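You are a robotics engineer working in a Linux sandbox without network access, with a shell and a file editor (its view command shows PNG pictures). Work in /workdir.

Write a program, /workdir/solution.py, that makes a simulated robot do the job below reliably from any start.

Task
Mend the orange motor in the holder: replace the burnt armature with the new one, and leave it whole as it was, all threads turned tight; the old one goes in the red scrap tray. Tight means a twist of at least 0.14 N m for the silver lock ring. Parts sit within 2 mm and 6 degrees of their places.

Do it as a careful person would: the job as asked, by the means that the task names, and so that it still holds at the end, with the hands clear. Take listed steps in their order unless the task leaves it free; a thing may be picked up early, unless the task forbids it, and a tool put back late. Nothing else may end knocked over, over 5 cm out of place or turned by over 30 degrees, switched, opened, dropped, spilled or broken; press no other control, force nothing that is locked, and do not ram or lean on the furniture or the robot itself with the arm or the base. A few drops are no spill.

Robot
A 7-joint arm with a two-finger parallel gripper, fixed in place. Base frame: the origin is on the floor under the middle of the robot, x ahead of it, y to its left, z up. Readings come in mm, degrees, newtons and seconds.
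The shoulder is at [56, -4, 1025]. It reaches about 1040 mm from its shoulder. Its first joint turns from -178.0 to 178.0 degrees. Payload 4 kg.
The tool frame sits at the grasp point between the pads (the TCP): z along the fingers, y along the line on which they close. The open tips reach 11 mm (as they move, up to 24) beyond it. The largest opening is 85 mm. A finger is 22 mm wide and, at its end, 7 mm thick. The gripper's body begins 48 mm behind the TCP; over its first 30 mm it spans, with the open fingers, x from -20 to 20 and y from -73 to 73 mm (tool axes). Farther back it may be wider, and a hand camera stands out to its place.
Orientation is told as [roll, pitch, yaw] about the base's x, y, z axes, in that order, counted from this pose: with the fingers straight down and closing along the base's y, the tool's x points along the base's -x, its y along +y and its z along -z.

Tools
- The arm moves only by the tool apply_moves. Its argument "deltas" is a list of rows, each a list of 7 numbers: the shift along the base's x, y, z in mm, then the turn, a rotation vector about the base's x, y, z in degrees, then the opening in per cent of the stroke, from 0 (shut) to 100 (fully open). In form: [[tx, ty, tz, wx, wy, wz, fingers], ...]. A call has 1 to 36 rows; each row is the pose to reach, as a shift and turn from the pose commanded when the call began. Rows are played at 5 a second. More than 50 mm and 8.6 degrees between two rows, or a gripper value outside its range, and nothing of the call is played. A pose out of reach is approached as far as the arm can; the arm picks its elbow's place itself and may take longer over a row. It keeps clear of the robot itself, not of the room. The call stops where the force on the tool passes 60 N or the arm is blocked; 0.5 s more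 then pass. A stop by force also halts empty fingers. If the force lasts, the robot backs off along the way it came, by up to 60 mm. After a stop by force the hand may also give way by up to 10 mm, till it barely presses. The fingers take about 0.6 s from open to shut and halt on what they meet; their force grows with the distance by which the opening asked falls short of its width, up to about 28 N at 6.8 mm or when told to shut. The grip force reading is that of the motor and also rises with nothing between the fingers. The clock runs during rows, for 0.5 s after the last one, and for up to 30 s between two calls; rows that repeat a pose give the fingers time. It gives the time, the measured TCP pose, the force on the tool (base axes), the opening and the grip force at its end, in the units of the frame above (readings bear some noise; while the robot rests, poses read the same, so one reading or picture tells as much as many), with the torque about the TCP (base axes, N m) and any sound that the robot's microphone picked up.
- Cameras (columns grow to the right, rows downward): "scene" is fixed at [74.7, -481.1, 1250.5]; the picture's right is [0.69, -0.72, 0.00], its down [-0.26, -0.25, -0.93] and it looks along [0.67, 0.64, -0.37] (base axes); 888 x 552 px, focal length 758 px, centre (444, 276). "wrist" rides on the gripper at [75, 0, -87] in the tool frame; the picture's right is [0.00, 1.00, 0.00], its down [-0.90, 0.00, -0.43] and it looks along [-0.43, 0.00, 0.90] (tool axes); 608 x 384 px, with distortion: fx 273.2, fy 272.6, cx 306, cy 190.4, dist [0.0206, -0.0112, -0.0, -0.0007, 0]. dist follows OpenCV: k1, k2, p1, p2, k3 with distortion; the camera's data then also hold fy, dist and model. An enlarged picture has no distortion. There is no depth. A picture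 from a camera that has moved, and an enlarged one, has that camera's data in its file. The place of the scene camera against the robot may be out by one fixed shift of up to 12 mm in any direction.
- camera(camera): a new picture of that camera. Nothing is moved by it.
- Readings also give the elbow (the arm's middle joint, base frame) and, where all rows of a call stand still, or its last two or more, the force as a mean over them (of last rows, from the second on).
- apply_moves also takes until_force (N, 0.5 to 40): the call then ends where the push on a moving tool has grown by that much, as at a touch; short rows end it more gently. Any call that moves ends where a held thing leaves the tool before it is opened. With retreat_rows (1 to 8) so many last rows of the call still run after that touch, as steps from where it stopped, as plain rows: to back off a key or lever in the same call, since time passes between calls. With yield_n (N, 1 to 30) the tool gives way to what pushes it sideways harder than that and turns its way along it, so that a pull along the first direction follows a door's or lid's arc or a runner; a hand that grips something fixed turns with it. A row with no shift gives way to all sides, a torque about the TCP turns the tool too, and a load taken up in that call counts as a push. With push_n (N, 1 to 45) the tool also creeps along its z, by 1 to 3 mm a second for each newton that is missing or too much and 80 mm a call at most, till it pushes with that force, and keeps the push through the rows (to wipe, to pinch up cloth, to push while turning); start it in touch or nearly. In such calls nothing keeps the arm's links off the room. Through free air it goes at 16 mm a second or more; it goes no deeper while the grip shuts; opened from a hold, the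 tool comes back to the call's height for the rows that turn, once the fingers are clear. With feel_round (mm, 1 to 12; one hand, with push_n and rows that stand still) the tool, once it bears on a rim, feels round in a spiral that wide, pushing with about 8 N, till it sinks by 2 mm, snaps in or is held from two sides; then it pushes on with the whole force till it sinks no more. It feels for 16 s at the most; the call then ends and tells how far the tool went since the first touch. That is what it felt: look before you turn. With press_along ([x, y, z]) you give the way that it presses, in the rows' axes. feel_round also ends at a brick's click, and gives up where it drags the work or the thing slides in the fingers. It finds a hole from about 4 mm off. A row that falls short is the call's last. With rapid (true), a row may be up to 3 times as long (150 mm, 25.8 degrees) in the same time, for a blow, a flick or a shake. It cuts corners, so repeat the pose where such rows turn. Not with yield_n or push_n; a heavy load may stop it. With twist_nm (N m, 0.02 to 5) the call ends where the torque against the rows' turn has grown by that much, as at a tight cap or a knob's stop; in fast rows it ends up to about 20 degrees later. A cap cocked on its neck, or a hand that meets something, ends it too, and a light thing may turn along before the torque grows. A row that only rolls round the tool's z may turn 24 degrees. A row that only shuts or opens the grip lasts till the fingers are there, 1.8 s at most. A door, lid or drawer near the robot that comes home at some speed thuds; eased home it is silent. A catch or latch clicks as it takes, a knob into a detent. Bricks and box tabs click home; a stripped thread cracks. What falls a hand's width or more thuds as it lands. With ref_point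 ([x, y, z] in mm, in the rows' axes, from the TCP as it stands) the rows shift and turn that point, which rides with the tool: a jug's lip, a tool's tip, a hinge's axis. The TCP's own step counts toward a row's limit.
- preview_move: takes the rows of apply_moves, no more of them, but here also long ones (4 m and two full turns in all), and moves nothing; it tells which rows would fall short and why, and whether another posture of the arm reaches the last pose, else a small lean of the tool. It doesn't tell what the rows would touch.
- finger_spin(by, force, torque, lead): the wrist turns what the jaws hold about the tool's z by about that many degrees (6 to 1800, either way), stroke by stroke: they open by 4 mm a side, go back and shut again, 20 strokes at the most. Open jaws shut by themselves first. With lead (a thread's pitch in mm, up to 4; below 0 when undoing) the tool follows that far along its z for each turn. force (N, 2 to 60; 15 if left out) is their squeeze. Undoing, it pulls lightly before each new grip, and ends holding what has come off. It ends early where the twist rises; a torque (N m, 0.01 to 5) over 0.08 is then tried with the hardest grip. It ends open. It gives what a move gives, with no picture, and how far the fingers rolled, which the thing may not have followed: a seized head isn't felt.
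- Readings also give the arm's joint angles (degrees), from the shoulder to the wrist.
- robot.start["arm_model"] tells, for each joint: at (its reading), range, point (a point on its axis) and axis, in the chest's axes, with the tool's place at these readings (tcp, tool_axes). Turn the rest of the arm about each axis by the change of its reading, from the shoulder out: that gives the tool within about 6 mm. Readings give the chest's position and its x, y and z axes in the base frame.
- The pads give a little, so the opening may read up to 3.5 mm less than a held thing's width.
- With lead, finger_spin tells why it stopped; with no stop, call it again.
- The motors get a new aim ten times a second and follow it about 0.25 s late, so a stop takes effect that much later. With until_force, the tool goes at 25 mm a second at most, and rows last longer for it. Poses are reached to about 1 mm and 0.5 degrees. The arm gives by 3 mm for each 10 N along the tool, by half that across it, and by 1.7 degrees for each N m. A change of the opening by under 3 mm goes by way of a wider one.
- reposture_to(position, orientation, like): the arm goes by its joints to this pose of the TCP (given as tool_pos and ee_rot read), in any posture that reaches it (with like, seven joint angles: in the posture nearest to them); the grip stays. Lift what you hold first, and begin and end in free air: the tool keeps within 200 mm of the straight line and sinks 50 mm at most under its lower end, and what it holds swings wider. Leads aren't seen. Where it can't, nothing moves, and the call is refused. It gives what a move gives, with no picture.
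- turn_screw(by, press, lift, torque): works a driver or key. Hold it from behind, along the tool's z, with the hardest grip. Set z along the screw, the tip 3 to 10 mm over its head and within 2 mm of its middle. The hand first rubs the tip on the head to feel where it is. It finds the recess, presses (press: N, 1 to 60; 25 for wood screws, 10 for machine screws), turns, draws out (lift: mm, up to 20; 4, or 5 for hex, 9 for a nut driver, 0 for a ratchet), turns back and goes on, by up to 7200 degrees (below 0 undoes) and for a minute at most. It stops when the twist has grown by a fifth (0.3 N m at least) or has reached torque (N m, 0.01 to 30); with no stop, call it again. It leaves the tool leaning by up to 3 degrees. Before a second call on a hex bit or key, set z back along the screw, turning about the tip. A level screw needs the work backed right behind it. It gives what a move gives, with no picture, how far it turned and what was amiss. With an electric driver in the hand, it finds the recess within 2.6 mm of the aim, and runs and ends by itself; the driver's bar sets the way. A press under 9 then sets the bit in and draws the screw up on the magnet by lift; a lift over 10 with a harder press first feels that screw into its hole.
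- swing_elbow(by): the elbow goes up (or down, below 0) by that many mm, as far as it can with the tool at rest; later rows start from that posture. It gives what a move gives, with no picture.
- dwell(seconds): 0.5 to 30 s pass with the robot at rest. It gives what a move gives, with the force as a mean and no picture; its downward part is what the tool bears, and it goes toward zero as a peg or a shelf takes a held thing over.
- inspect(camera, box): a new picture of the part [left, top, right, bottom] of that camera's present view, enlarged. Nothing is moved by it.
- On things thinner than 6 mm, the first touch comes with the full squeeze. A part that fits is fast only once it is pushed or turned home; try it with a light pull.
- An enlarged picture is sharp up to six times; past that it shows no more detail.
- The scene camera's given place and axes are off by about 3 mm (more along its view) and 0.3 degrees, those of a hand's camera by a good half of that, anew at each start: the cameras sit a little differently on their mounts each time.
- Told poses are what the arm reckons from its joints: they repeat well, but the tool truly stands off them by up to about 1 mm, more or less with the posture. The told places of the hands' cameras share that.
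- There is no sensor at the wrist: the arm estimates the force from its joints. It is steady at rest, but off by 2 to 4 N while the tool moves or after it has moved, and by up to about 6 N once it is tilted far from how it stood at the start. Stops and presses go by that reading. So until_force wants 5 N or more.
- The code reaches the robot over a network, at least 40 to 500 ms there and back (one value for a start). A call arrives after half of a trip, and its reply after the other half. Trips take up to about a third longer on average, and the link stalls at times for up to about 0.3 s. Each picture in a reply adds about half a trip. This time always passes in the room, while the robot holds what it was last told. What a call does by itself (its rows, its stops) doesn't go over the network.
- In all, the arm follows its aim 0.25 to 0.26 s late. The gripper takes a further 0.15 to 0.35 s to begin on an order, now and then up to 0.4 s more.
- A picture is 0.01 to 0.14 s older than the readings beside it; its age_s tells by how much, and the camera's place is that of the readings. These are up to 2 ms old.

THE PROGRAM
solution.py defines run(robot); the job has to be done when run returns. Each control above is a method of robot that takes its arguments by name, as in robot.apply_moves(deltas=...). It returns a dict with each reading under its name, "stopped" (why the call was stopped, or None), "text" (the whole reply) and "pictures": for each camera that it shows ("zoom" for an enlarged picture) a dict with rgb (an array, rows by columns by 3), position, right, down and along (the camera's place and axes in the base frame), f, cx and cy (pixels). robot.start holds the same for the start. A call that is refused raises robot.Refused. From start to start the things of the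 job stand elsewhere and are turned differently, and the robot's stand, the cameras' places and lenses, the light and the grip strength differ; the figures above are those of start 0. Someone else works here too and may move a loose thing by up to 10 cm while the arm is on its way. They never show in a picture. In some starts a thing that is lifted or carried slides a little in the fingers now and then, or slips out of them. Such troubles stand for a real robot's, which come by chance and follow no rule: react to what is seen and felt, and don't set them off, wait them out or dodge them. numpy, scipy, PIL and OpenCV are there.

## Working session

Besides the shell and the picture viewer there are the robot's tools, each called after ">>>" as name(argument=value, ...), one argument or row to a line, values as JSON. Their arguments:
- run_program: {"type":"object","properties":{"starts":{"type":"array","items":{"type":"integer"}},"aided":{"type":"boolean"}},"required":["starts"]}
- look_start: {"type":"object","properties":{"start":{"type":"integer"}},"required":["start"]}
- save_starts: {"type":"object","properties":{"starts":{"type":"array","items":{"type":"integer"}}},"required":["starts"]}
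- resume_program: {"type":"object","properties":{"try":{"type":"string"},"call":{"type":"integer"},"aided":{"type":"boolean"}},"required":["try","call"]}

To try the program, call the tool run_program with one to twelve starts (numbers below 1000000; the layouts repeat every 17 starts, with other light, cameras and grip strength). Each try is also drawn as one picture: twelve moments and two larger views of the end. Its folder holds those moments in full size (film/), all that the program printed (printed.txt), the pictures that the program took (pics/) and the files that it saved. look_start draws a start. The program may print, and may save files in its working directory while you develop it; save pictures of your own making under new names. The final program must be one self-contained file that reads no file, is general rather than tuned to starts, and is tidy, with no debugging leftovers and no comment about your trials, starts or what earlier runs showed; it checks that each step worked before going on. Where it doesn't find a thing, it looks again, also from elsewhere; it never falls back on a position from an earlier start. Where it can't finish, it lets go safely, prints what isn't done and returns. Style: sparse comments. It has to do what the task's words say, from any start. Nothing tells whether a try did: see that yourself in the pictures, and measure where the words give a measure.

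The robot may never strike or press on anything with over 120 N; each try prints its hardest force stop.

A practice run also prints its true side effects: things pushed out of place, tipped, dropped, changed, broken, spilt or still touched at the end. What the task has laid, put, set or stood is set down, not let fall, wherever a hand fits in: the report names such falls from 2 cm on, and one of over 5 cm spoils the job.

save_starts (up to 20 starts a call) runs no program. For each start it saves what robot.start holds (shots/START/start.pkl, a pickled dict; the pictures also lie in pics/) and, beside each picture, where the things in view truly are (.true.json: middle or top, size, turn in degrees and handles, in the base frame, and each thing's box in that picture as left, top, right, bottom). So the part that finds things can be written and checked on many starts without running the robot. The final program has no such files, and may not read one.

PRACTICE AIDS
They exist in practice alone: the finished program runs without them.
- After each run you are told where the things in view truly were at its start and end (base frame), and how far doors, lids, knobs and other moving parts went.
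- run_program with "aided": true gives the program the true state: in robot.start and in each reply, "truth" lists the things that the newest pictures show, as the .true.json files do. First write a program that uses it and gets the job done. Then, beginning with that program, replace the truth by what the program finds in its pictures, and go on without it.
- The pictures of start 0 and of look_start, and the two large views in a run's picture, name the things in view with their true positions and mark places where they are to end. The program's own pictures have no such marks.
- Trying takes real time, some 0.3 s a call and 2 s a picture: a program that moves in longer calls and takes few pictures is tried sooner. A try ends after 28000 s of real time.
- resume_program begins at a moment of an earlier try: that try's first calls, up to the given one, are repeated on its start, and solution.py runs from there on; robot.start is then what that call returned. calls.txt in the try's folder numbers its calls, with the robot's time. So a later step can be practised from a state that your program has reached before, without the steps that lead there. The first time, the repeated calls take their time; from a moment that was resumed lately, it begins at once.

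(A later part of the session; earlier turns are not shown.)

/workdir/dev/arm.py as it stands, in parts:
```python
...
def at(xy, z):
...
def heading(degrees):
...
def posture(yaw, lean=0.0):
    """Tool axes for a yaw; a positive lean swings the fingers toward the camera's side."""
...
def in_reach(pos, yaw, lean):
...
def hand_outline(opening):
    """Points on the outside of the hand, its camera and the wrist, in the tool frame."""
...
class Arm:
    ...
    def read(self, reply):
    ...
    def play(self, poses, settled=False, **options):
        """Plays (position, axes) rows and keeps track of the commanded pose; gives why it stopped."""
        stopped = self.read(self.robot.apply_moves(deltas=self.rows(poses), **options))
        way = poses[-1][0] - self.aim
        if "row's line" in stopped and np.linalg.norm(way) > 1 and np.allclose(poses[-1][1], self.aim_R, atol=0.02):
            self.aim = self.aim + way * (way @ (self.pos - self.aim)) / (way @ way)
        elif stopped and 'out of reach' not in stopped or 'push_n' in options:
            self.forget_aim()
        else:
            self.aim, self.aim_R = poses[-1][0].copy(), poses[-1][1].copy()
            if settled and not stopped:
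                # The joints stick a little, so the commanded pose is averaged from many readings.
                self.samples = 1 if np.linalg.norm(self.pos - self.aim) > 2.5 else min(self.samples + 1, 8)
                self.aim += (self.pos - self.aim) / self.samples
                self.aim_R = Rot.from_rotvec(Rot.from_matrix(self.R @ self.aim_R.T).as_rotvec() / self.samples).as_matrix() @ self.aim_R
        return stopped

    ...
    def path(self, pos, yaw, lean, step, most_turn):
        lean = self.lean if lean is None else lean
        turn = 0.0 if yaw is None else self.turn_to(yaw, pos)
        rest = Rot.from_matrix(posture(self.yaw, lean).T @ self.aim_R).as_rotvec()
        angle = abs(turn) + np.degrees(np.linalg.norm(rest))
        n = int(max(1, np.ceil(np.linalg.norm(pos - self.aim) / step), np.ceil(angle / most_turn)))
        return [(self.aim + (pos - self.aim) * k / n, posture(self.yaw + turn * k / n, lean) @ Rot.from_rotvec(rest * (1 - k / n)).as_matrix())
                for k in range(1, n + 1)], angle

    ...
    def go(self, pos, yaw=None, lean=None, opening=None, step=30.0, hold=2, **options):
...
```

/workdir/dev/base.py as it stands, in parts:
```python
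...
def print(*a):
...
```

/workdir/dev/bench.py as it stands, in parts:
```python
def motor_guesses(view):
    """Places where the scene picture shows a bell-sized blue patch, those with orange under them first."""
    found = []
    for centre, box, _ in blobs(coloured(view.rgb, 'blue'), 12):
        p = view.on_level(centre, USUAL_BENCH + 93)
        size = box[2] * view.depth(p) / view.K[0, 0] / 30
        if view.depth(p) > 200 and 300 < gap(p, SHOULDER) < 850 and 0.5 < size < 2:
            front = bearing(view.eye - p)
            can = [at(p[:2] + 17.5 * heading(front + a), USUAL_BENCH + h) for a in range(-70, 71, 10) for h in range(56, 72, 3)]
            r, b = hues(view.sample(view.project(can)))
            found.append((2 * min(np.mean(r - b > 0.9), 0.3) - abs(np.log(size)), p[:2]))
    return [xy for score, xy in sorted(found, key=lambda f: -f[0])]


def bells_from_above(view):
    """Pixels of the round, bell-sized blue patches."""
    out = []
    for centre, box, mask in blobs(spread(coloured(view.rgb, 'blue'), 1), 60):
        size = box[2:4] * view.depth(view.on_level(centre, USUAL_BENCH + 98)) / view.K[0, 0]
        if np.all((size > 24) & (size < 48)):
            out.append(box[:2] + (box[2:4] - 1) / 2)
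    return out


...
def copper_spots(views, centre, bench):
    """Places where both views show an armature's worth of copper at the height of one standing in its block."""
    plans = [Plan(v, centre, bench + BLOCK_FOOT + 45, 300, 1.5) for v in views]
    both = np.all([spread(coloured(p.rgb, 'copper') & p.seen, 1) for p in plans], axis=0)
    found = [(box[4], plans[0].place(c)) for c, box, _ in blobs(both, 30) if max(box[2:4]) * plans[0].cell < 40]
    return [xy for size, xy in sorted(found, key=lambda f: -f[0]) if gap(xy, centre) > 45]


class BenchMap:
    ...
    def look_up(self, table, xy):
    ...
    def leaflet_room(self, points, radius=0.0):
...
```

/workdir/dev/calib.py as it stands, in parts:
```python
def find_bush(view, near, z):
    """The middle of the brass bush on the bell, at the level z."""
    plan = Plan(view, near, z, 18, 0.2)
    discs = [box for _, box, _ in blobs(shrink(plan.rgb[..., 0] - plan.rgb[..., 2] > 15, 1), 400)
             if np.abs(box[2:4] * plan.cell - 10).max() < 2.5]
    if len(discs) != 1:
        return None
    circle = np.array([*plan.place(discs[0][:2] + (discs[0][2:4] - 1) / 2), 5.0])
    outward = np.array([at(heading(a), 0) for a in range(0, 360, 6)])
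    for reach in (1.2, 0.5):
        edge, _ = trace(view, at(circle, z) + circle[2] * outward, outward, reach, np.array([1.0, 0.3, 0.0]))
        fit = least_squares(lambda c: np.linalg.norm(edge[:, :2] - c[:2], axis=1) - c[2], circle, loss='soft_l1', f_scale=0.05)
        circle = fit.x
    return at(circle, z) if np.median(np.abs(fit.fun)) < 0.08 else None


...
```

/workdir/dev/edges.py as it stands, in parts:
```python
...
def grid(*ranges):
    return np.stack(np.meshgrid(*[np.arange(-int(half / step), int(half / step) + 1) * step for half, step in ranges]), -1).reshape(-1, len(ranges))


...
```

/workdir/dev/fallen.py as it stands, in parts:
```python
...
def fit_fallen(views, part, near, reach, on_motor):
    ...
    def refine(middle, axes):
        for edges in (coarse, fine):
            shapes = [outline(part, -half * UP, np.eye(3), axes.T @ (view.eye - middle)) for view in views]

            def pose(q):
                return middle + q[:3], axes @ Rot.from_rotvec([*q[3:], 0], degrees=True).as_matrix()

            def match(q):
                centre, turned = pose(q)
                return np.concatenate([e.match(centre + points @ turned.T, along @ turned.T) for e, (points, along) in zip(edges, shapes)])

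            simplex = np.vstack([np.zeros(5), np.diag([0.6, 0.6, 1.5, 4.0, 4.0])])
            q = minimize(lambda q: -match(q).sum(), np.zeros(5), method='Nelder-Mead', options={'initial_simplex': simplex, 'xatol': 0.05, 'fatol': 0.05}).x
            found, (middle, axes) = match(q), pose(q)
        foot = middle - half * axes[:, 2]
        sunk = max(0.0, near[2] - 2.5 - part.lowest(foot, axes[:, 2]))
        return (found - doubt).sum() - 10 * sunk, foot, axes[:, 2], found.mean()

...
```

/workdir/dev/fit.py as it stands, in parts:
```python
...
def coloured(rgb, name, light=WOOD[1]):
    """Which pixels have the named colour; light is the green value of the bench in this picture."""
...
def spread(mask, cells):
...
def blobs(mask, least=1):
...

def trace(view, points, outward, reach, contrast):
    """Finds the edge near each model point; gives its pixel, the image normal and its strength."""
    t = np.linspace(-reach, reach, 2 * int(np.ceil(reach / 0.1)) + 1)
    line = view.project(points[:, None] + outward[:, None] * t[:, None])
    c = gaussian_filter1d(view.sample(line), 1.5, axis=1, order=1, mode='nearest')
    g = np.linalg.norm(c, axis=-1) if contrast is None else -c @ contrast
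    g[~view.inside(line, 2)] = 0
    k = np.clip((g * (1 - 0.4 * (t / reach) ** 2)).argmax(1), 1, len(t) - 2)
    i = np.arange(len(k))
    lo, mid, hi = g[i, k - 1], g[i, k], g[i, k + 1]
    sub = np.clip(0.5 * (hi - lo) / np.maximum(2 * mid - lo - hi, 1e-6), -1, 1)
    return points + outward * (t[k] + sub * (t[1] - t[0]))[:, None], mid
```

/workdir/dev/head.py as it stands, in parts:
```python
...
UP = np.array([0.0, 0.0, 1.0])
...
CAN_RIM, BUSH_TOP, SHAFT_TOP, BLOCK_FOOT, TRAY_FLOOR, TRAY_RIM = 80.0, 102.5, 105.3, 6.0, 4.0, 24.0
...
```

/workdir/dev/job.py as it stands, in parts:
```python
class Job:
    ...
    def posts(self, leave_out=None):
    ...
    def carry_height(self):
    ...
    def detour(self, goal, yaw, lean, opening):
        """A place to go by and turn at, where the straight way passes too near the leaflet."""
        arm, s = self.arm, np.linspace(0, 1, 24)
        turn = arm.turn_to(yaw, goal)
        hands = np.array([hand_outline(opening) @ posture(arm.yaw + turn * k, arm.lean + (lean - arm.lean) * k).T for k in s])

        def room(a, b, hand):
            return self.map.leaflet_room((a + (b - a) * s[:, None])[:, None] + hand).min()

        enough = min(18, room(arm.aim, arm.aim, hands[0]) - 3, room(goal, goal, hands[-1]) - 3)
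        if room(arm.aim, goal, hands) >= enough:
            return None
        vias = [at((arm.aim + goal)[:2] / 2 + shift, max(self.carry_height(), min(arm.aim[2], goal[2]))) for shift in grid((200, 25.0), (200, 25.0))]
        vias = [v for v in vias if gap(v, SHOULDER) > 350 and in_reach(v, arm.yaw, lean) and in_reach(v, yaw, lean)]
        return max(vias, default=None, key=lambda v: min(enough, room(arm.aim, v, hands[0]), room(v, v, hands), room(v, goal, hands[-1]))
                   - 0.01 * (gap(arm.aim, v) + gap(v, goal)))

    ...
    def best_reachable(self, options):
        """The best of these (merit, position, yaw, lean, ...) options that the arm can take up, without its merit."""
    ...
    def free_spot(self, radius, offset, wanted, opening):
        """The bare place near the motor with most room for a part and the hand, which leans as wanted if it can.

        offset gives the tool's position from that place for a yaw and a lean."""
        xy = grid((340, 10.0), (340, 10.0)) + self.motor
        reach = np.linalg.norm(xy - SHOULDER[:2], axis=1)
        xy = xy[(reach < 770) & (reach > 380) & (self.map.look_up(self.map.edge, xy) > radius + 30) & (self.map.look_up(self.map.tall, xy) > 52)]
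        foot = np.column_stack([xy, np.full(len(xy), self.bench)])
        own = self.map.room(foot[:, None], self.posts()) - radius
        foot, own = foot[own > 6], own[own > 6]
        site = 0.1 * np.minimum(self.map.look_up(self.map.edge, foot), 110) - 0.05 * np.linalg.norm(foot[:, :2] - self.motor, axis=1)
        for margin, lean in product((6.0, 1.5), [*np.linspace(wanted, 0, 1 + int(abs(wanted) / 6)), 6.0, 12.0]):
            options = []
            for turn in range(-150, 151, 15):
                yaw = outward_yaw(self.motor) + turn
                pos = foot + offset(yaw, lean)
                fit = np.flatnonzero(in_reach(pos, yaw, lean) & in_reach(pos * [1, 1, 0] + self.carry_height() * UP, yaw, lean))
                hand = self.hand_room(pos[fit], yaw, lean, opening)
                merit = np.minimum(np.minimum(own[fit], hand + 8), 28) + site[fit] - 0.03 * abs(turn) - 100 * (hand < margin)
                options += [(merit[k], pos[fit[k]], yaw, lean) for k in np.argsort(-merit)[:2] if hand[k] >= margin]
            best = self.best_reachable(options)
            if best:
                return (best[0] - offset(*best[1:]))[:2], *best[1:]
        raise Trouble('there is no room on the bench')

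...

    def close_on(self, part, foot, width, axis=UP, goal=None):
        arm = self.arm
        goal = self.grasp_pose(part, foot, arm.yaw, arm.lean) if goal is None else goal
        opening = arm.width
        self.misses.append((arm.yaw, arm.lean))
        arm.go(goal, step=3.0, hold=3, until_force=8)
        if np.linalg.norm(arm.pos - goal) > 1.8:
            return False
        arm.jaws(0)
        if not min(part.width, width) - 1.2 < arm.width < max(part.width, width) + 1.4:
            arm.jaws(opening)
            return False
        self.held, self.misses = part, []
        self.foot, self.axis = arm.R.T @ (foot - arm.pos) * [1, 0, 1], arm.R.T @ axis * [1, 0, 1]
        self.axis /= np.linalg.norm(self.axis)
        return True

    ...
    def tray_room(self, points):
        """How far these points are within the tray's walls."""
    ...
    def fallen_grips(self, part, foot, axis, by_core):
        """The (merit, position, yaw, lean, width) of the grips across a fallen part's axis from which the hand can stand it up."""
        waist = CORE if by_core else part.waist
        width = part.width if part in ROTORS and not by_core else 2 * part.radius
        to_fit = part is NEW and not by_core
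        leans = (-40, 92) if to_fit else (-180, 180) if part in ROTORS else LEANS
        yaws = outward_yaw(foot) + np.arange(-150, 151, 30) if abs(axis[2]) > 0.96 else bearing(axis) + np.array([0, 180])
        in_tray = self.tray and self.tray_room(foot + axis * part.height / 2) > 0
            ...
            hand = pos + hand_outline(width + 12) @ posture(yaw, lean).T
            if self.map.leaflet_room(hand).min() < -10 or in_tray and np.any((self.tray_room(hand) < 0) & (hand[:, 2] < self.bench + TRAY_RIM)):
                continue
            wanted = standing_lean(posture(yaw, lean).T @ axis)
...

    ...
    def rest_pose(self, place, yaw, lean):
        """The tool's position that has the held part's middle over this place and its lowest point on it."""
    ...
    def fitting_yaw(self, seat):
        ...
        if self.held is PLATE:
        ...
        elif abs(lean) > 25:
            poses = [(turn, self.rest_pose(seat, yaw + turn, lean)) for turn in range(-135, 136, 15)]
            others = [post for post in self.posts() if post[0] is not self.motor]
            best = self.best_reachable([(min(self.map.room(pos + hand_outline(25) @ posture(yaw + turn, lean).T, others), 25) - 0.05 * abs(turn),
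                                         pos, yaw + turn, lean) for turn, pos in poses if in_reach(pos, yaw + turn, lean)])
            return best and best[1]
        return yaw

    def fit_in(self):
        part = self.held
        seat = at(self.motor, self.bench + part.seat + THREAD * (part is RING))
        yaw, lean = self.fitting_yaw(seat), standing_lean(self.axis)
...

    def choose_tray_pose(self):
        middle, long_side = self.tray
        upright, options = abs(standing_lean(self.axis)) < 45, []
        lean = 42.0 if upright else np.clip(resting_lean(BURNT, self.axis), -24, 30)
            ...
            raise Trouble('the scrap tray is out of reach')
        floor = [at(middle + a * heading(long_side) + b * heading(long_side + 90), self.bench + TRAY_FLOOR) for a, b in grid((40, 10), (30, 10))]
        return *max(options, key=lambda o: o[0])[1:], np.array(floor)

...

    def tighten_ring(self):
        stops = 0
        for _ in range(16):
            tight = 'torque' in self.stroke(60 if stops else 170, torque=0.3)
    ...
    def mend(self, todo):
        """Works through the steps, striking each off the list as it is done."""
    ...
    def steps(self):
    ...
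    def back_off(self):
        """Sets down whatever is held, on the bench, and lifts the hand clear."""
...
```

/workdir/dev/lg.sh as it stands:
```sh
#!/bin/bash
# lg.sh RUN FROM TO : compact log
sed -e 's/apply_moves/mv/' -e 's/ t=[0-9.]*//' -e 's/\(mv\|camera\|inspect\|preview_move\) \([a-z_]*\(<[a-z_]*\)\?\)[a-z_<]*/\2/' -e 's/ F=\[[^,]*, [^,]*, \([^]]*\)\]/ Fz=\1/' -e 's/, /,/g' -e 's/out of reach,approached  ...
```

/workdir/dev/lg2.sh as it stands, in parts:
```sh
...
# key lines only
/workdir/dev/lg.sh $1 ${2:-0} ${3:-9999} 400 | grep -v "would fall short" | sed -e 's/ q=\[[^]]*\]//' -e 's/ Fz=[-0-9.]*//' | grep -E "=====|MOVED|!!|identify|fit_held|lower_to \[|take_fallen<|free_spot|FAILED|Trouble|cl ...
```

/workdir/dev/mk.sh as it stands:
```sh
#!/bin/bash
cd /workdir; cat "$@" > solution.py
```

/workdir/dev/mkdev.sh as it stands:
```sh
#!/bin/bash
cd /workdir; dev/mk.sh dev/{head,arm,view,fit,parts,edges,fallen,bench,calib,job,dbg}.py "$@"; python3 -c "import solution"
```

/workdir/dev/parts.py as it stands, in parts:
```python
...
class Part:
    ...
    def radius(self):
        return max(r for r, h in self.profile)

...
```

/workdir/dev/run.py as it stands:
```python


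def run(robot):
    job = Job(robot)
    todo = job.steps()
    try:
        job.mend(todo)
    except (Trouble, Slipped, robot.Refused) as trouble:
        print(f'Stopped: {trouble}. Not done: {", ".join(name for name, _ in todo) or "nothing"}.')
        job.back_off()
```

```bash
cd /workdir && python3 - <<'E'
def edit(name, *pairs):
    p=f'dev/{name}.py'; s=open(p).read()
    for a,b in pairs:
        assert s.count(a)==1,(name,a,s.count(a))
        s=s.replace(a,b)
    open(p,'w').write(s)
edit('arm',(" or 'push_n' in options:",":"),
 ('''        return [(self.aim + (pos - self.aim) * k / n, posture(self.yaw + turn * k / n, lean) @ Rot.from_rotvec(rest * (1 - k / n)).as_matrix())
                for k in range(1, n + 1)], angle''',
  '''        return [(self.aim + (pos - self.aim) * s, posture(self.yaw + turn * s, lean) @ Rot.from_rotvec(rest * (1 - s)).as_matrix())
                for s in np.arange(1, n + 1) / n], angle'''))
edit('edges',('''    return np.stack(np.meshgrid(*[np.arange(-int(half / step), int(half / step) + 1) * step for half, step in ranges]), -1).reshape(-1, len(ranges))''',
 '''    """All points of a lattice about zero, from a (half width, step) for each axis."""
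    axes = [np.arange(-int(half / step), int(half / step) + 1) * step for half, step in ranges]
    return np.stack(np.meshgrid(*axes), -1).reshape(-1, len(ranges))'''))
edit('fallen',('''            q = minimize(lambda q: -match(q).sum(), np.zeros(5), method='Nelder-Mead', options={'initial_simplex': simplex, 'xatol': 0.05, 'fatol': 0.05}).x''',
 '''            options = {'initial_simplex': simplex, 'xatol': 0.05, 'fatol': 0.05}
            q = minimize(lambda q: -match(q).sum(), np.zeros(5), method='Nelder-Mead', options=options).x'''))
edit('fit',('''def trace(view, points, outward, reach, contrast):
    """Finds the edge near each model point; gives its pixel, the image normal and its strength."""''',
 '''def trace(view, points, outward, reach, contrast):
    """Moves each point outward or inward to where this mix of colours drops most steeply."""'''),
 ("    g = np.linalg.norm(c, axis=-1) if contrast is None else -c @ contrast\n","    g = -c @ contrast\n"),
 ("(t[k] + sub * (t[1] - t[0]))[:, None], mid","(t[k] + sub * (t[1] - t[0]))[:, None]"))
edit('calib',("edge, _ = trace(","edge = trace("))
edit('parts',("max(r for r, h in self.profile)","max(r for r, _ in self.profile)"))
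edit('bench',("[xy for score, xy in","[xy for _, xy in"),("[xy for size, xy in","[xy for _, xy in"),
 ("for centre, box, mask in blobs(spread(coloured(view.rgb, 'blue'), 1), 60):","for centre, box, _ in blobs(spread(coloured(view.rgb, 'blue'), 1), 60):"))
edit('job',
 ('''        vias = [at((arm.aim + goal)[:2] / 2 + shift, max(self.carry_height(), min(arm.aim[2], goal[2]))) for shift in grid((200, 25.0), (200, 25.0))]''',
  '''        height = max(self.carry_height(), min(arm.aim[2], goal[2]))
        vias = [at((arm.aim + goal)[:2] / 2 + shift, height) for shift in grid((200, 25.0), (200, 25.0))]'''),
 ('''        xy = xy[(reach < 770) & (reach > 380) & (self.map.look_up(self.map.edge, xy) > radius + 30) & (self.map.look_up(self.map.tall, xy) > 52)]''',
  '''        inland = (self.map.look_up(self.map.edge, xy) > radius + 30) & (self.map.look_up(self.map.tall, xy) > 52)
        xy = xy[(reach < 770) & (reach > 380) & inland]'''),
 ('''            if self.map.leaflet_room(hand).min() < -10 or in_tray and np.any((self.tray_room(hand) < 0) & (hand[:, 2] < self.bench + TRAY_RIM)):
''','''            on_wall = in_tray and np.any((self.tray_room(hand) < 0) & (hand[:, 2] < self.bench + TRAY_RIM))
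            if on_wall or self.map.leaflet_room(hand).min() < -10:
'''),
 ('''            poses = [(turn, self.rest_pose(seat, yaw + turn, lean)) for turn in range(-135, 136, 15)]
            others = [post for post in self.posts() if post[0] is not self.motor]
            best = self.best_reachable([(min(self.map.room(pos + hand_outline(25) @ posture(yaw + turn, lean).T, others), 25) - 0.05 * abs(turn),
                                         pos, yaw + turn, lean) for turn, pos in poses if in_reach(pos, yaw + turn, lean)])
''','''            others, options = [post for post in self.posts() if post[0] is not self.motor], []
            for turn in range(-135, 136, 15):
                pos = self.rest_pose(seat, yaw + turn, lean)
                if in_reach(pos, yaw + turn, lean):
                    room = self.map.room(pos + hand_outline(25) @ posture(yaw + turn, lean).T, others)
                    options.append((min(room, 25) - 0.05 * abs(turn), pos, yaw + turn, lean))
            best = self.best_reachable(options)
'''),
 ('''        floor = [at(middle + a * heading(long_side) + b * heading(long_side + 90), self.bench + TRAY_FLOOR) for a, b in grid((40, 10), (30, 10))]
        return *max(options, key=lambda o: o[0])[1:], np.array(floor)''',
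  '''        floor = middle + grid((40, 10), (30, 10)) @ [heading(long_side), heading(long_side + 90)]
        return *max(options, key=lambda o: o[0])[1:], np.array([at(xy, self.bench + TRAY_FLOOR) for xy in floor])'''),
 ('''    def choose_tray_pose(self):
''','''    def choose_tray_pose(self):
        """The yaw, lean and position for laying the armature down, and the points of the tray's floor beneath."""
'''),
 ('''    def fit_in(self):
''','''    def fit_in(self):
        """Lowers the held part on to its seat, shifting it a little where it catches; parks it if it will not go."""
'''),
 ('''    def close_on(self, part, foot, width, axis=UP, goal=None):
''','''    def close_on(self, part, foot, width, axis=UP, goal=None):
        """Goes down round the part and grips; false if the fingers meet something first or shut to the wrong width."""
'''),
 ('''    def tighten_ring(self):
''','''    def tighten_ring(self):
        """Turns the ring till it stops at twice the twist asked for, and stops there again."""
'''))
open('dev/run.py','w').write('''

def run(robot):
    job = Job(robot)
    todo = job.steps()
    try:
        job.mend(todo)
    except Exception as trouble:
        print(f'Stopped: {trouble}. Not done: {", ".join(name for name, _ in todo) or "nothing"}.')
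        with suppress(robot.Refused):
            job.back_off()
''')
E
dev/mkdev.sh
```

```text
(no output)
```

>>> run_program(
  starts=[142,143,144,145,146,147,148,149,150,151,152,153],
  aided=true,
)

```text
start 142: the program ran to its end; ended at 656 s after 272 calls; force stops 0; side effects: none; picture: runs/040_start142/film.png
truly, at the start (base frame, mm): new armature middle [631.0, -145.0, 802.0], turned -63.0 degrees; blue end bell middle [630.0, -45.0, 851.0], turned -90.0 degrees; silver lock ring middle [630.0, -45.0, 840.0], turned -90.0 degrees; red scrap tray top [610.0, -280.0, 764.0], turned -93.0 degrees; beech block middle [631.0, -145.0, 770.0], turned -55.0 degrees; red scrap tray middle [610.0, -280.0, 772.0], turned -93.0 degrees; motor leaflet middle [618.0, 320.0, 893.0], turned -89.0 degrees
truly, at the end (base frame, mm): new armature middle [630.0, -45.0, 829.0], turned -53.0 degrees; blue end bell middle [630.0, -45.0, 851.0], turned -116.0 degrees; silver lock ring middle [630.0, -45.0, 840.0], turned -103.0 degrees; burnt armature middle [608.0, -268.0, 775.0], turned 178.0 degrees; red scrap tray top [610.0, -281.0, 764.0], turned -93.0 degrees; beech block middle [631.0, -145.0, 770.0], turned -55.0 degrees; red scrap tray middle [610.0, -281.0, 772.0], turned -93.0 degrees; insulating tape middle [795.0, -140.0, 769.0], turned 90.0 degrees; motor leaflet middle [618.0, 320.0, 893.0], turned -89.0 degrees
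truly, parts that move: labelled parts box lid turns from 0 (shut) to 170 (open) degrees: -0 at the start, -0 to -0 on the way, -0 at the end; flat parts box lid turns from 0 (shut) to 170 (open) degrees: -0 at the start, -0 to -0 on the way, -0 at the end

start 143: the program ran to its end; ended at 687 s after 283 calls; force stops 0; side effects: none; picture: runs/040_start143/film.png
truly, at the start (base frame, mm): new armature middle [748.0, 34.0, 802.0], turned -115.0 degrees; blue end bell middle [680.0, 105.0, 851.0], turned -90.0 degrees; silver lock ring middle [680.0, 105.0, 840.0], turned -90.0 degrees; red scrap tray top [660.0, -130.0, 764.0], turned -93.0 degrees; motor leaflet middle [674.0, 463.0, 893.0], turned -91.0 degrees
truly, at the end (base frame, mm): new armature middle [680.0, 105.0, 829.0], turned -108.0 degrees; blue end bell middle [680.0, 105.0, 851.0], turned -97.0 degrees; silver lock ring middle [680.0, 105.0, 840.0], turned 153.0 degrees; burnt armature middle [655.0, -124.0, 775.0], turned 179.0 degrees; red scrap tray top [660.0, -131.0, 764.0], turned -93.0 degrees; beech block middle [748.0, 34.0, 770.0], turned -107.0 degrees; red scrap tray middle [660.0, -131.0, 772.0], turned -93.0 degrees; insulating tape middle [845.0, 10.0, 769.0], turned 90.0 degrees; motor leaflet middle [674.0, 463.0, 893.0], turned -91.0 degrees
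truly, parts that move: flat parts box lid turns from 0 (shut) to 170 (open) degrees: -0 at the start, -0 to -0 on the way, -0 at the end

start 144: the program ran to its end; ended at 677 s after 274 calls; force stops 0; side effects: none; picture: runs/040_start144/film.png
truly, at the start (base frame, mm): new armature middle [684.0, -71.0, 802.0], turned -70.0 degrees; blue end bell middle [630.0, 5.0, 851.0], turned -90.0 degrees; silver lock ring middle [630.0, 5.0, 840.0], turned -90.0 degrees; red scrap tray top [610.0, -230.0, 764.0], turned -93.0 degrees; beech block middle [684.0, -71.0, 770.0], turned -62.0 degrees; motor leaflet middle [631.0, 336.0, 893.0], turned -91.0 degrees; red scrap tray middle [610.0, -230.0, 772.0], turned -93.0 degrees; insulating tape middle [795.0, -90.0, 769.0], turned 90.0 degrees
truly, at the end (base frame, mm): new armature middle [630.0, 5.0, 829.0], turned -64.0 degrees; blue end bell middle [630.0, 5.0, 851.0], turned -107.0 degrees; silver lock ring middle [630.0, 5.0, 840.0], turned 148.0 degrees; burnt armature middle [610.0, -219.0, 775.0], turned 177.0 degrees; red scrap tray top [610.0, -230.0, 764.0], turned -93.0 degrees; beech block middle [684.0, -71.0, 770.0], turned -62.0 degrees; red scrap tray middle [610.0, -230.0, 772.0], turned -93.0 degrees; motor leaflet middle [631.0, 336.0, 893.0], turned -91.0 degrees; insulating tape middle [795.0, -90.0, 769.0], turned 90.0 degrees
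truly, parts that move: flat parts box lid turns from 0 (shut) to 170 (open) degrees: -0 at the start, -0 to -0 on the way, -0 at the end

start 145: the program ran to its end; ended at 733 s after 284 calls; force stops 0; side effects: none; picture: runs/040_start145/film.png
truly, at the start (base frame, mm): new armature middle [711.0, -14.0, 802.0], turned -73.0 degrees; blue end bell middle [630.0, 5.0, 851.0], turned -90.0 degrees; silver lock ring middle [630.0, 5.0, 840.0], turned -90.0 degrees; red scrap tray top [610.0, -230.0, 764.0], turned -93.0 degrees; motor leaflet middle [644.0, 390.0, 893.0], turned -90.0 degrees; beech block middle [711.0, -14.0, 770.0], turned -65.0 degrees
truly, at the end (base frame, mm): new armature middle [630.0, 5.0, 829.0], turned -72.0 degrees; blue end bell middle [630.0, 5.0, 851.0], turned -99.0 degrees; silver lock ring middle [630.0, 5.0, 840.0], turned -114.0 degrees; burnt armature middle [611.0, -221.0, 775.0], turned 177.0 degrees; red scrap tray top [610.0, -230.0, 764.0], turned -93.0 degrees; beech block middle [711.0, -14.0, 770.0], turned -65.0 degrees; red scrap tray middle [610.0, -230.0, 772.0], turned -93.0 degrees; insulating tape middle [795.0, -90.0, 769.0], turned 90.0 degrees
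truly, parts that move: flat parts box lid turns from 0 (shut) to 170 (open) degrees: -0 at the start, -0 to -0 on the way, -0 at the end

start 146: the program ran to its end; ended at 658 s after 275 calls; force stops 0; side effects: none; picture: runs/040_start146/film.png
truly, at the start (base frame, mm): new armature middle [441.0, -504.0, 802.0], turned -109.0 degrees; blue end bell middle [378.0, -442.0, 851.0], turned -135.0 degrees; silver lock ring middle [378.0, -442.0, 840.0], turned -135.0 degrees; burnt armature middle [378.0, -442.0, 829.0], turned -135.0 degrees; red scrap tray top [198.0, -594.0, 764.0], turned -138.0 degrees; motor leaflet middle [655.0, -164.0, 893.0], turned -135.0 degrees; parts tray middle [725.0, -343.0, 770.0], turned 43.0 degrees; beech block middle [441.0, -504.0, 770.0], turned -101.0 degrees; hex driver middle [820.0, -198.0, 766.0], turned 49.0 degrees; corner zip bag middle [693.0, -502.0, 761.0], turned 45.0 degrees; 300 mAh battery pack middle [793.0, -409.0, 765.0], turned 39.0 degrees
truly, at the end (base frame, mm): new armature middle [378.0, -442.0, 829.0], turned -109.0 degrees; blue end bell middle [378.0, -442.0, 851.0], turned 121.0 degrees; silver lock ring middle [378.0, -442.0, 840.0], turned 119.0 degrees; burnt armature middle [204.0, -585.0, 775.0], turned 132.0 degrees; red scrap tray top [198.0, -595.0, 764.0], turned -138.0 degrees; beech block middle [441.0, -505.0, 770.0], turned -101.0 degrees; red scrap tray middle [198.0, -595.0, 772.0], turned -138.0 degrees; insulating tape middle [428.0, -626.0, 769.0], turned 45.0 degrees; motor leaflet middle [655.0, -164.0, 893.0], turned -135.0 degrees
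truly, parts that move: flat parts box lid turns from 0 (shut) to 170 (open) degrees: -0 at the start, -0 to -0 on the way, -0 at the end

start 147: the program ran to its end; ended at 650 s after 273 calls; force stops 0; side effects: none; picture: runs/040_start147/film.png
truly, at the start (base frame, mm): new armature middle [731.0, -76.0, 802.0], turned -83.0 degrees; blue end bell middle [680.0, 5.0, 851.0], turned -90.0 degrees; silver lock ring middle [680.0, 5.0, 840.0], turned -90.0 degrees; red scrap tray top [660.0, -230.0, 764.0], turned -93.0 degrees; red scrap tray middle [660.0, -230.0, 772.0], turned -93.0 degrees; beech block middle [731.0, -76.0, 770.0], turned -75.0 degrees
truly, at the end (base frame, mm): new armature middle [680.0, 5.0, 829.0], turned -77.0 degrees; blue end bell middle [680.0, 5.0, 851.0], turned 38.0 degrees; silver lock ring middle [680.0, 5.0, 840.0], turned -91.0 degrees; burnt armature middle [659.0, -223.0, 775.0], turned 177.0 degrees; red scrap tray top [660.0, -230.0, 764.0], turned -93.0 degrees; beech block middle [731.0, -75.0, 770.0], turned -75.0 degrees; red scrap tray middle [660.0, -230.0, 772.0], turned -93.0 degrees; insulating tape middle [845.0, -90.0, 769.0], turned 90.0 degrees
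truly, parts that move: flat parts box lid turns from 0 (shut) to 170 (open) degrees: -0 at the start, -0 to -0 on the way, -0 at the end

start 148: the program ran to its end; ended at 867 s after 311 calls; force stops 0; side effects: none; picture: runs/040_start148/film.png
truly, at the start (base frame, mm): new armature middle [571.0, -64.0, 802.0], turned -123.0 degrees; blue end bell middle [630.0, 5.0, 851.0], turned -90.0 degrees; silver lock ring middle [630.0, 5.0, 840.0], turned -90.0 degrees; red scrap tray top [610.0, -230.0, 764.0], turned -93.0 degrees; motor leaflet middle [633.0, 366.0, 893.0], turned -91.0 degrees; parts tray middle [805.0, 320.0, 770.0], turned 88.0 degrees
truly, at the end (base frame, mm): new armature middle [630.0, 5.0, 829.0], turned -115.0 degrees; blue end bell middle [630.0, 5.0, 851.0], turned -127.0 degrees; silver lock ring middle [630.0, 5.0, 840.0], turned -83.0 degrees; burnt armature middle [610.0, -222.0, 775.0], turned 177.0 degrees; red scrap tray top [610.0, -230.0, 764.0], turned -93.0 degrees; beech block middle [571.0, -64.0, 770.0], turned -115.0 degrees; red scrap tray middle [610.0, -230.0, 772.0], turned -93.0 degrees; insulating tape middle [795.0, -90.0, 769.0], turned 90.0 degrees; motor leaflet middle [633.0, 366.0, 893.0], turned -91.0 degrees
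truly, parts that move: flat parts box lid turns from 0 (shut) to 170 (open) degrees: -0 at the start, -0 to -0 on the way, -0 at the end

start 149: the program ran to its end; ended at 686 s after 288 calls; force stops 0; side effects: none; picture: runs/040_start149/film.png
truly, at the start (base frame, mm): new armature middle [571.0, 348.0, 802.0], turned -76.0 degrees; blue end bell middle [548.0, 484.0, 851.0], turned -45.0 degrees; silver lock ring middle [548.0, 484.0, 840.0], turned -45.0 degrees; red scrap tray top [700.0, 304.0, 764.0], turned -48.0 degrees; motor leaflet middle [308.0, 718.0, 893.0], turned -46.0 degrees
truly, at the end (base frame, mm): new armature middle [548.0, 484.0, 829.0], turned -65.0 degrees; blue end bell middle [548.0, 484.0, 851.0], turned -49.0 degrees; silver lock ring middle [548.0, 484.0, 840.0], turned -46.0 degrees; burnt armature middle [694.0, 311.0, 775.0], turned -138.0 degrees; red scrap tray top [701.0, 303.0, 764.0], turned -48.0 degrees; beech block middle [571.0, 348.0, 770.0], turned -68.0 degrees; red scrap tray middle [701.0, 303.0, 772.0], turned -48.0 degrees; motor leaflet middle [308.0, 718.0, 893.0], turned -46.0 degrees; insulating tape middle [732.0, 534.0, 769.0], turned 135.0 degrees
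truly, parts that move: flat parts box lid turns from 0 (shut) to 170 (open) degrees: -0 at the start, -0 to -0 on the way, -0 at the end

start 150: the program ran to its end; ended at 673 s after 282 calls; force stops 0; side effects: none; picture: runs/040_start150/film.png
truly, at the start (base frame, mm): new armature middle [663.0, -37.0, 802.0], turned -69.0 degrees; blue end bell middle [580.0, 5.0, 851.0], turned -90.0 degrees; silver lock ring middle [580.0, 5.0, 840.0], turned -90.0 degrees; red scrap tray top [560.0, -230.0, 764.0], turned -93.0 degrees; red scrap tray middle [560.0, -230.0, 772.0], turned -93.0 degrees
truly, at the end (base frame, mm): new armature middle [580.0, 5.0, 829.0], turned -65.0 degrees; blue end bell middle [580.0, 5.0, 851.0], turned -81.0 degrees; silver lock ring middle [580.0, 5.0, 840.0], turned -120.0 degrees; burnt armature middle [560.0, -217.0, 775.0], turned 176.0 degrees; red scrap tray top [560.0, -231.0, 764.0], turned -93.0 degrees; beech block middle [663.0, -37.0, 770.0], turned -61.0 degrees; red scrap tray middle [560.0, -231.0, 772.0], turned -93.0 degrees; insulating tape middle [745.0, -90.0, 769.0], turned 90.0 degrees; motor leaflet middle [583.0, 374.0, 893.0], turned -93.0 degrees
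truly, parts that move: flat parts box lid turns from 0 (shut) to 170 (open) degrees: -0 at the start, -0 to -0 on the way, -0 at the end

start 151: the program ran to its end; ended at 673 s after 277 calls; force stops 0; side effects: none; picture: runs/040_start151/film.png
truly, at the start (base frame, mm): new armature middle [778.0, 32.0, 802.0], turned -87.0 degrees; blue end bell middle [730.0, 105.0, 851.0], turned -90.0 degrees; silver lock ring middle [730.0, 105.0, 840.0], turned -90.0 degrees; red scrap tray top [710.0, -130.0, 764.0], turned -93.0 degrees
truly, at the end (base frame, mm): new armature middle [730.0, 105.0, 829.0], turned -81.0 degrees; blue end bell middle [730.0, 105.0, 851.0], turned -97.0 degrees; silver lock ring middle [730.0, 105.0, 840.0], turned -107.0 degrees; burnt armature middle [710.0, -126.0, 775.0], turned 176.0 degrees; red scrap tray top [710.0, -130.0, 764.0], turned -93.0 degrees; beech block middle [778.0, 32.0, 770.0], turned -79.0 degrees; red scrap tray middle [710.0, -130.0, 772.0], turned -93.0 degrees; insulating tape middle [895.0, 10.0, 769.0], turned 90.0 degrees
truly, parts that move: flat parts box lid turns from 0 (shut) to 170 (open) degrees: -0 at the start, -0 to -0 on the way, -0 at the end

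start 152: the program ran to its end; ended at 663 s after 282 calls; force stops 0; side effects: none; picture: runs/040_start152/film.png
truly, at the start (base frame, mm): new armature middle [564.0, -52.0, 802.0], turned -86.0 degrees; blue end bell middle [630.0, 5.0, 851.0], turned -90.0 degrees; silver lock ring middle [630.0, 5.0, 840.0], turned -90.0 degrees; red scrap tray top [610.0, -230.0, 764.0], turned -93.0 degrees; beech block middle [564.0, -52.0, 770.0], turned -78.0 degrees
truly, at the end (base frame, mm): new armature middle [630.0, 5.0, 829.0], turned -79.0 degrees; blue end bell middle [630.0, 5.0, 851.0], turned -106.0 degrees; silver lock ring middle [630.0, 5.0, 840.0], turned -170.0 degrees; burnt armature middle [575.0, -268.0, 779.0], turned -20.0 degrees; red scrap tray top [610.0, -230.0, 764.0], turned -93.0 degrees; beech block middle [563.0, -52.0, 770.0], turned -78.0 degrees; motor leaflet middle [622.0, 295.0, 893.0], turned -90.0 degrees; red scrap tray middle [610.0, -230.0, 772.0], turned -93.0 degrees; insulating tape middle [795.0, -90.0, 769.0], turned 90.0 degrees
truly, parts that move: labelled parts box lid turns from 0 (shut) to 170 (open) degrees: -0 at the start, -0 to -0 on the way, -0 at the end; flat parts box lid turns from 0 (shut) to 170 (open) degrees: -0 at the start, -0 to -0 on the way, -0 at the end

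start 153: the program ran to its end; ended at 743 s after 280 calls; force stops 0; side effects: none; picture: runs/040_start153/film.png
truly, at the start (base frame, mm): new armature middle [665.0, 44.0, 802.0], turned -102.0 degrees; blue end bell middle [730.0, 105.0, 851.0], turned -90.0 degrees; silver lock ring middle [730.0, 105.0, 840.0], turned -90.0 degrees; red scrap tray top [710.0, -130.0, 764.0], turned -93.0 degrees; beech block middle [665.0, 44.0, 770.0], turned -94.0 degrees
truly, at the end (base frame, mm): new armature middle [730.0, 105.0, 829.0], turned -97.0 degrees; blue end bell middle [730.0, 105.0, 851.0], turned -80.0 degrees; silver lock ring middle [730.0, 105.0, 840.0], turned 165.0 degrees; burnt armature middle [710.0, -126.0, 775.0], turned 177.0 degrees; red scrap tray top [710.0, -130.0, 764.0], turned -93.0 degrees; beech block middle [665.0, 44.0, 770.0], turned -94.0 degrees; red scrap tray middle [710.0, -130.0, 772.0], turned -93.0 degrees; insulating tape middle [895.0, 10.0, 769.0], turned 90.0 degrees; motor leaflet middle [741.0, 425.0, 893.0], turned -88.0 degrees
truly, parts that move: flat parts box lid turns from 0 (shut) to 170 (open) degrees: -0 at the start, -0 to -0 on the way, -0 at the end
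```

```bash
cd /workdir; python3 dev/events.py 040 500 | sed -e 's/-170 -170 -170 -170 -170 -170 -170 170 170 170 170 170 170/std/' -e 's/[0-9]* detour;* *//g'
```

```text
040_start142 DONE std 135T 1T
    62 held lock ring [0.56, -0.24, -1.15] p2.4 m0.58; 69 park lock ring high 2.06
040_start143 DONE std 135T 2T
    63 held lock ring [0.11, -0.54, -0.68] p0.29 m0.68; 239 fit_in lock ring high 9.95; 243 fit_in lock ring high 11.03; 244 held lock ring [1.22, -0.02, -0.05] p-8.66 m0.88
040_start144 DONE std 136T 1T
    63 held lock ring [-0.67, -0.06, -0.24] p0.4 m0.65; 238 fit_in lock ring high -1.65
040_start145 DONE std 76T 9T
    200 fit_in spacer high 15.48; 204 fit_in spacer high 15.11; 208 fit_in spacer high -2.1; 244 fit_in lock ring high 9.41; 245 held lock ring [1.26, 0.11, 0.09] p-11.57 m0.84
040_start146 DONE std 135T 2T
    61 held lock ring [0.58, -0.4, 3.01] p-6.34 m0.63; 66 held lock ring [0.08, 0.61, -4.08] p4.74 m0.93; 235 fit_in lock ring high 10.61
040_start147 DONE std 135T 1T
    63 held lock ring [0.02, 0.94, -2.15] p-0.7 m0.7
040_start148 DONE std 96T 11T
    178 search brush plate; 199 held brush plate [0.11, -0.42, -1.64] p-1.73 m0.67; 255 held end bell [0.26, -0.5, -3.43] p-0.27 m1.01
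040_start149 DONE std 135T 1T
    62 held lock ring [0.7, -0.27, 0.39] p-0.55 m0.68; 69 park lock ring high 2.52; 234 search lock ring
040_start150 DONE std 135T 1T
    63 held lock ring [0.36, 0.04, -4.03] p0.32 m0.65; 68 held lock ring [0.1, -0.31, 2.69] p-2.29 m0.92; 238 fit_in lock ring high 10.39; 242 fit_in lock ring high 10.48
040_start151 DONE std 135T 2T
    63 held lock ring [-0.07, -0.48, -0.92] p0.42 m0.68
040_start152 DONE std 144T 1T
    64 held lock ring [0.24, -0.27, -0.34] p1.04 m0.69; 135 rise brush plate:  out of reach, approached as far as the arm can: row 10 (row; 148 travel burnt armature:  out of reach, approached as far as the arm can: row 14 (row; 150 scrap burnt armature:  out of reach, approached as far as the arm can: row 1 (row ; 151 scrap burnt armature:  out of reach, approached as far as the arm can: row 1 (row ; 152 scrap burnt armature:  out of reach, approached as far as the arm can: row 11 (row; 
040_start153 DONE std 145T 60 60 1T
    62 held lock ring [-0.68, 0.09, -0.9] p0.27 m0.63; 198 held spacer [-0.05, 0.15, -0.01] p4.5 m0.74; 238 held lock ring [0.07, -0.01, -2.36] p-0.75 m0.87
```

```bash
cd /workdir; dev/lg.sh 040_start152 118 160 330 | grep -v "^   >\|see_on\|inspect" | sed -e 's/ Fz=[-0-9.]*//' | cut -c1-250 | head -44
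```

```text
118 close_on<take_from_motor [brush plate] pos=[629.4,5.6,864.4] rot=[0.1,-0.1,-179.9] w=22.9 q=[-151,-62,-107,73,-58,84,38]
119 rise<take_from_motor [brush plate] pos=[629.1,5.9,908.6] rot=[0.1,-0.1,-179.9] w=22.9 q=[-151,-59,-105,70,-56,88,36] HELD brush plate [0.9,-0.1,21.6] tilt 0
120 best_reachable<free_spot [brush plate] would fall short: row 3,4 (row 3: joint 1 at its end (1 is at the shoulder); short by 16.0 mm and 1.0 degrees; another posture of the arm reaches the last pose)
121 best_reachable<free_spot [brush plate] would fall short: row 3,4 (row 3: joint 1 at its end (1 is at the shoulder); short by 22.0 mm and 0.0 degrees; another posture of the arm reaches the last pose)
122 best_reachable<free_spot [brush plate] would fall short: row 3,4 (row 3: joint 1 at its end (1 is at the shoulder); short by 16.0 mm and 1.0 degrees; another posture of the arm reaches the last pose)
123 best_reachable<free_spot [brush plate] would fall short: row 3,4 (row 3: joint 1 at its end (1 is at the shoulder); short by 16.0 mm and 0.0 degrees; another posture of the arm reaches the last pose)
124 best_reachable<free_spot [brush plate] would fall short: row 3,4 (row 3: joint 1 at its end (1 is at the shoulder); short by 16.0 mm and 3.0 degrees; another posture of the arm reaches the last pose)
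125 best_reachable<free_spot [brush plate] would fall short: row 3,4 (row 3: joint 1 at its end (1 is at the shoulder); short by 22.0 mm and 2.0 degrees; another posture of the arm reaches the last pose)
127 travel<park [brush plate] pos=[709.3,-134.6,908.4] rot=[0.2,0.2,-104.2] w=22.9 q=[-175,-72,-90,40,-78,104,112] HELD brush plate [0.7,0.5,22.4] tilt 0
128 spot_is_bare<park [brush plate]
129 see_held<park [brush plate]
130 park<remove [brush plate] pos=[709.5,-135.2,803.2] rot=[0.1,0.2,-104.2] w=22.9 q=[-172,-80,-93,48,-80,94,116] HELD brush plate [1.2,0.2,22.2] tilt 0
131 lower_to<park [brush plate] pos=[710.0,-135.5,787.3] rot=[0.2,0.2,-104.2] w=22.9 q=[-172,-81,-94,49,-81,93,117] !! stopped in row 15: TOUCH HELD brush plate [0.4,-0.2,22.3] tilt 0
132 let_go<park [brush plate] pos=[710.0,-135.5,787.3] rot=[0.2,0.2,-104.2] w=37.2 q=[-172,-81,-94,49,-81,93,117]
133 let_go<park [brush plate] pos=[709.6,-135.1,805.7] rot=[0.2,0.2,-104.2] w=37.2 q=[-172,-79,-93,48,-80,95,116]
135 rise<travel [brush plate] pos=[709.7,-134.0,910.2] rot=[0.1,-0.4,-103.8] w=36.9 q=[-175,-72,-90,39,-78,104,112] !! OOR: row 10 (row 10: joint 1 at its end (1 is at the shoulder); short by 4.0 mm and 0.0 degrees)
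136 travel<overlook [brush plate] pos=[498.5,24.4,1047.6] rot=[0.1,24.8,-178.8] w=85.2 q=[-124,-58,-56,108,-71,97,65]
137 overlook<survey [brush plate]
138 travel<overlook [brush plate] pos=[501.6,-106.9,1051.9] rot=[0.1,25.2,-179.1] w=85.2 q=[-144,-50,-65,105,-70,94,80]
139 overlook<survey [brush plate]
140 reposture_to survey<discard [brush plate] pos=[501.7,-106.8,1051.7] rot=[0.0,25.2,-179.1] w=85.2 q=[-148,-11,-116,105,-29,51,46]
141 travel<see_in_motor [burnt armature] pos=[628.4,5.5,914.9] rot=[-0.1,-0.1,-179.1] w=23.6 q=[-158,-50,-128,70,-38,78,28]
142 see_in_motor<discard [burnt armature]
143 take_from_motor<discard [burnt armature] pos=[629.4,4.8,915.0] rot=[-0.1,-0.1,-179.1] w=23.6 q=[-158,-50,-128,69,-38,78,28]
144 take_from_motor<discard [burnt armature] pos=[629.6,5.1,872.9] rot=[-0.1,-0.1,-179.1] w=23.6 q=[-158,-52,-130,73,-40,73,29]
145 close_on<take_from_motor [burnt armature] pos=[629.7,5.6,865.3] rot=[-0.1,-0.1,-179.1] w=23.6 q=[-158,-53,-130,73,-40,72,29]
146 close_on<take_from_motor [burnt armature] pos=[629.7,5.6,865.3] rot=[-0.1,-0.1,-179.1] w=7.8 q=[-158,-53,-130,73,-40,72,29]
147 rise<take_from_motor [burnt armature] pos=[629.7,5.2,927.3] rot=[0.0,0.0,-179.1] w=7.8 q=[-158,-49,-128,68,-37,79,27] HELD burnt armature [0.3,0.2,36.3] tilt 1
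148 travel<scrap [burnt armature] pos=[610.1,-221.2,927.3] rot=[0.3,0.1,-104.6] w=7.8 q=[-175,-67,-90,62,-70,100,134] !! OOR: row 14 (row 14: joint 1 at its end (1 is at the shoulder); short by 19.0 mm and 5.0 degrees) HELD burnt armature [0.4,0.6,36
149 scrap<discard [burnt armature]
150 scrap<discard [burnt armature] pos=[609.8,-221.1,927.0] rot=[0.4,0.7,-104.1] w=7.8 q=[-176,-67,-89,62,-71,101,135] !! OOR: row 1 (row 1: joint 1 at its end (1 is at the shoulder); short by 5.0 mm and 5.0 degrees) HELD burnt armature [-0.1,0.9,37.
151 scrap<discard [burnt armature] pos=[609.5,-222.5,921.8] rot=[0.5,0.6,-104.1] w=7.8 q=[-176,-68,-90,63,-71,101,136] !! OOR: row 1 (row 1: joint 1 at its end (1 is at the shoulder); short by 7.0 mm and 0.0 degrees) HELD burnt armature [0.2,0.0,36.8
152 scrap<discard [burnt armature] pos=[611.0,-226.9,898.2] rot=[0.4,0.2,-103.6] w=7.8 q=[-175,-70,-89,64,-72,99,137] !! OOR: row 11 (row 11: joint 1 at its end (1 is at the shoulder); short by 4.0 mm and 1.0 degrees) HELD burnt armature [0.0,0.7,36.
153 scrap<discard [burnt armature] pos=[611.6,-229.6,882.0] rot=[0.4,0.2,-103.2] w=7.8 q=[-176,-71,-90,65,-74,98,138] !! OOR: row 8 (row 8: joint 1 at its end (1 is at the shoulder); short by 4.0 mm and 1.0 degrees) HELD burnt armature [-0.4,0.2,37.0
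154 scrap<discard [burnt armature] pos=[611.6,-229.6,882.1] rot=[0.4,0.2,-103.2] w=23.6 q=[-176,-71,-90,65,-74,98,138] MOVED burnt armature [575.0,-268.0,779.0] yaw -20.0 tilt 76
155 scrap<discard [burnt armature] pos=[611.2,-228.3,903.4] rot=[0.8,0.0,-102.7] w=23.6 q=[-175,-72,-84,64,-76,102,139] !! OOR: row 4 (row 4: joint 1 at its end (1 is at the shoulder); short by 7.0 mm and 0.0 degrees)
156 rise<travel [burnt armature] pos=[612.0,-226.7,914.7] rot=[0.7,-0.5,-102.7] w=23.6 q=[-175,-71,-84,63,-76,103,138] !! OOR: row 2 (row 2: joint 1 at its end (1 is at the shoulder); short by 11.0 mm and 0.0 degrees)
157 travel<overlook [burnt armature] pos=[503.5,54.9,1051.8] rot=[1.5,24.2,-177.3] w=84.9 q=[-120,-60,-56,106,-70,97,60]
158 overlook<survey [burnt armature]
159 travel<overlook [burnt armature] pos=[501.5,-107.8,1051.4] rot=[0.2,24.7,-179.0] w=84.9 q=[-144,-50,-66,104,-69,94,79]
160 overlook<survey [burnt armature]
```

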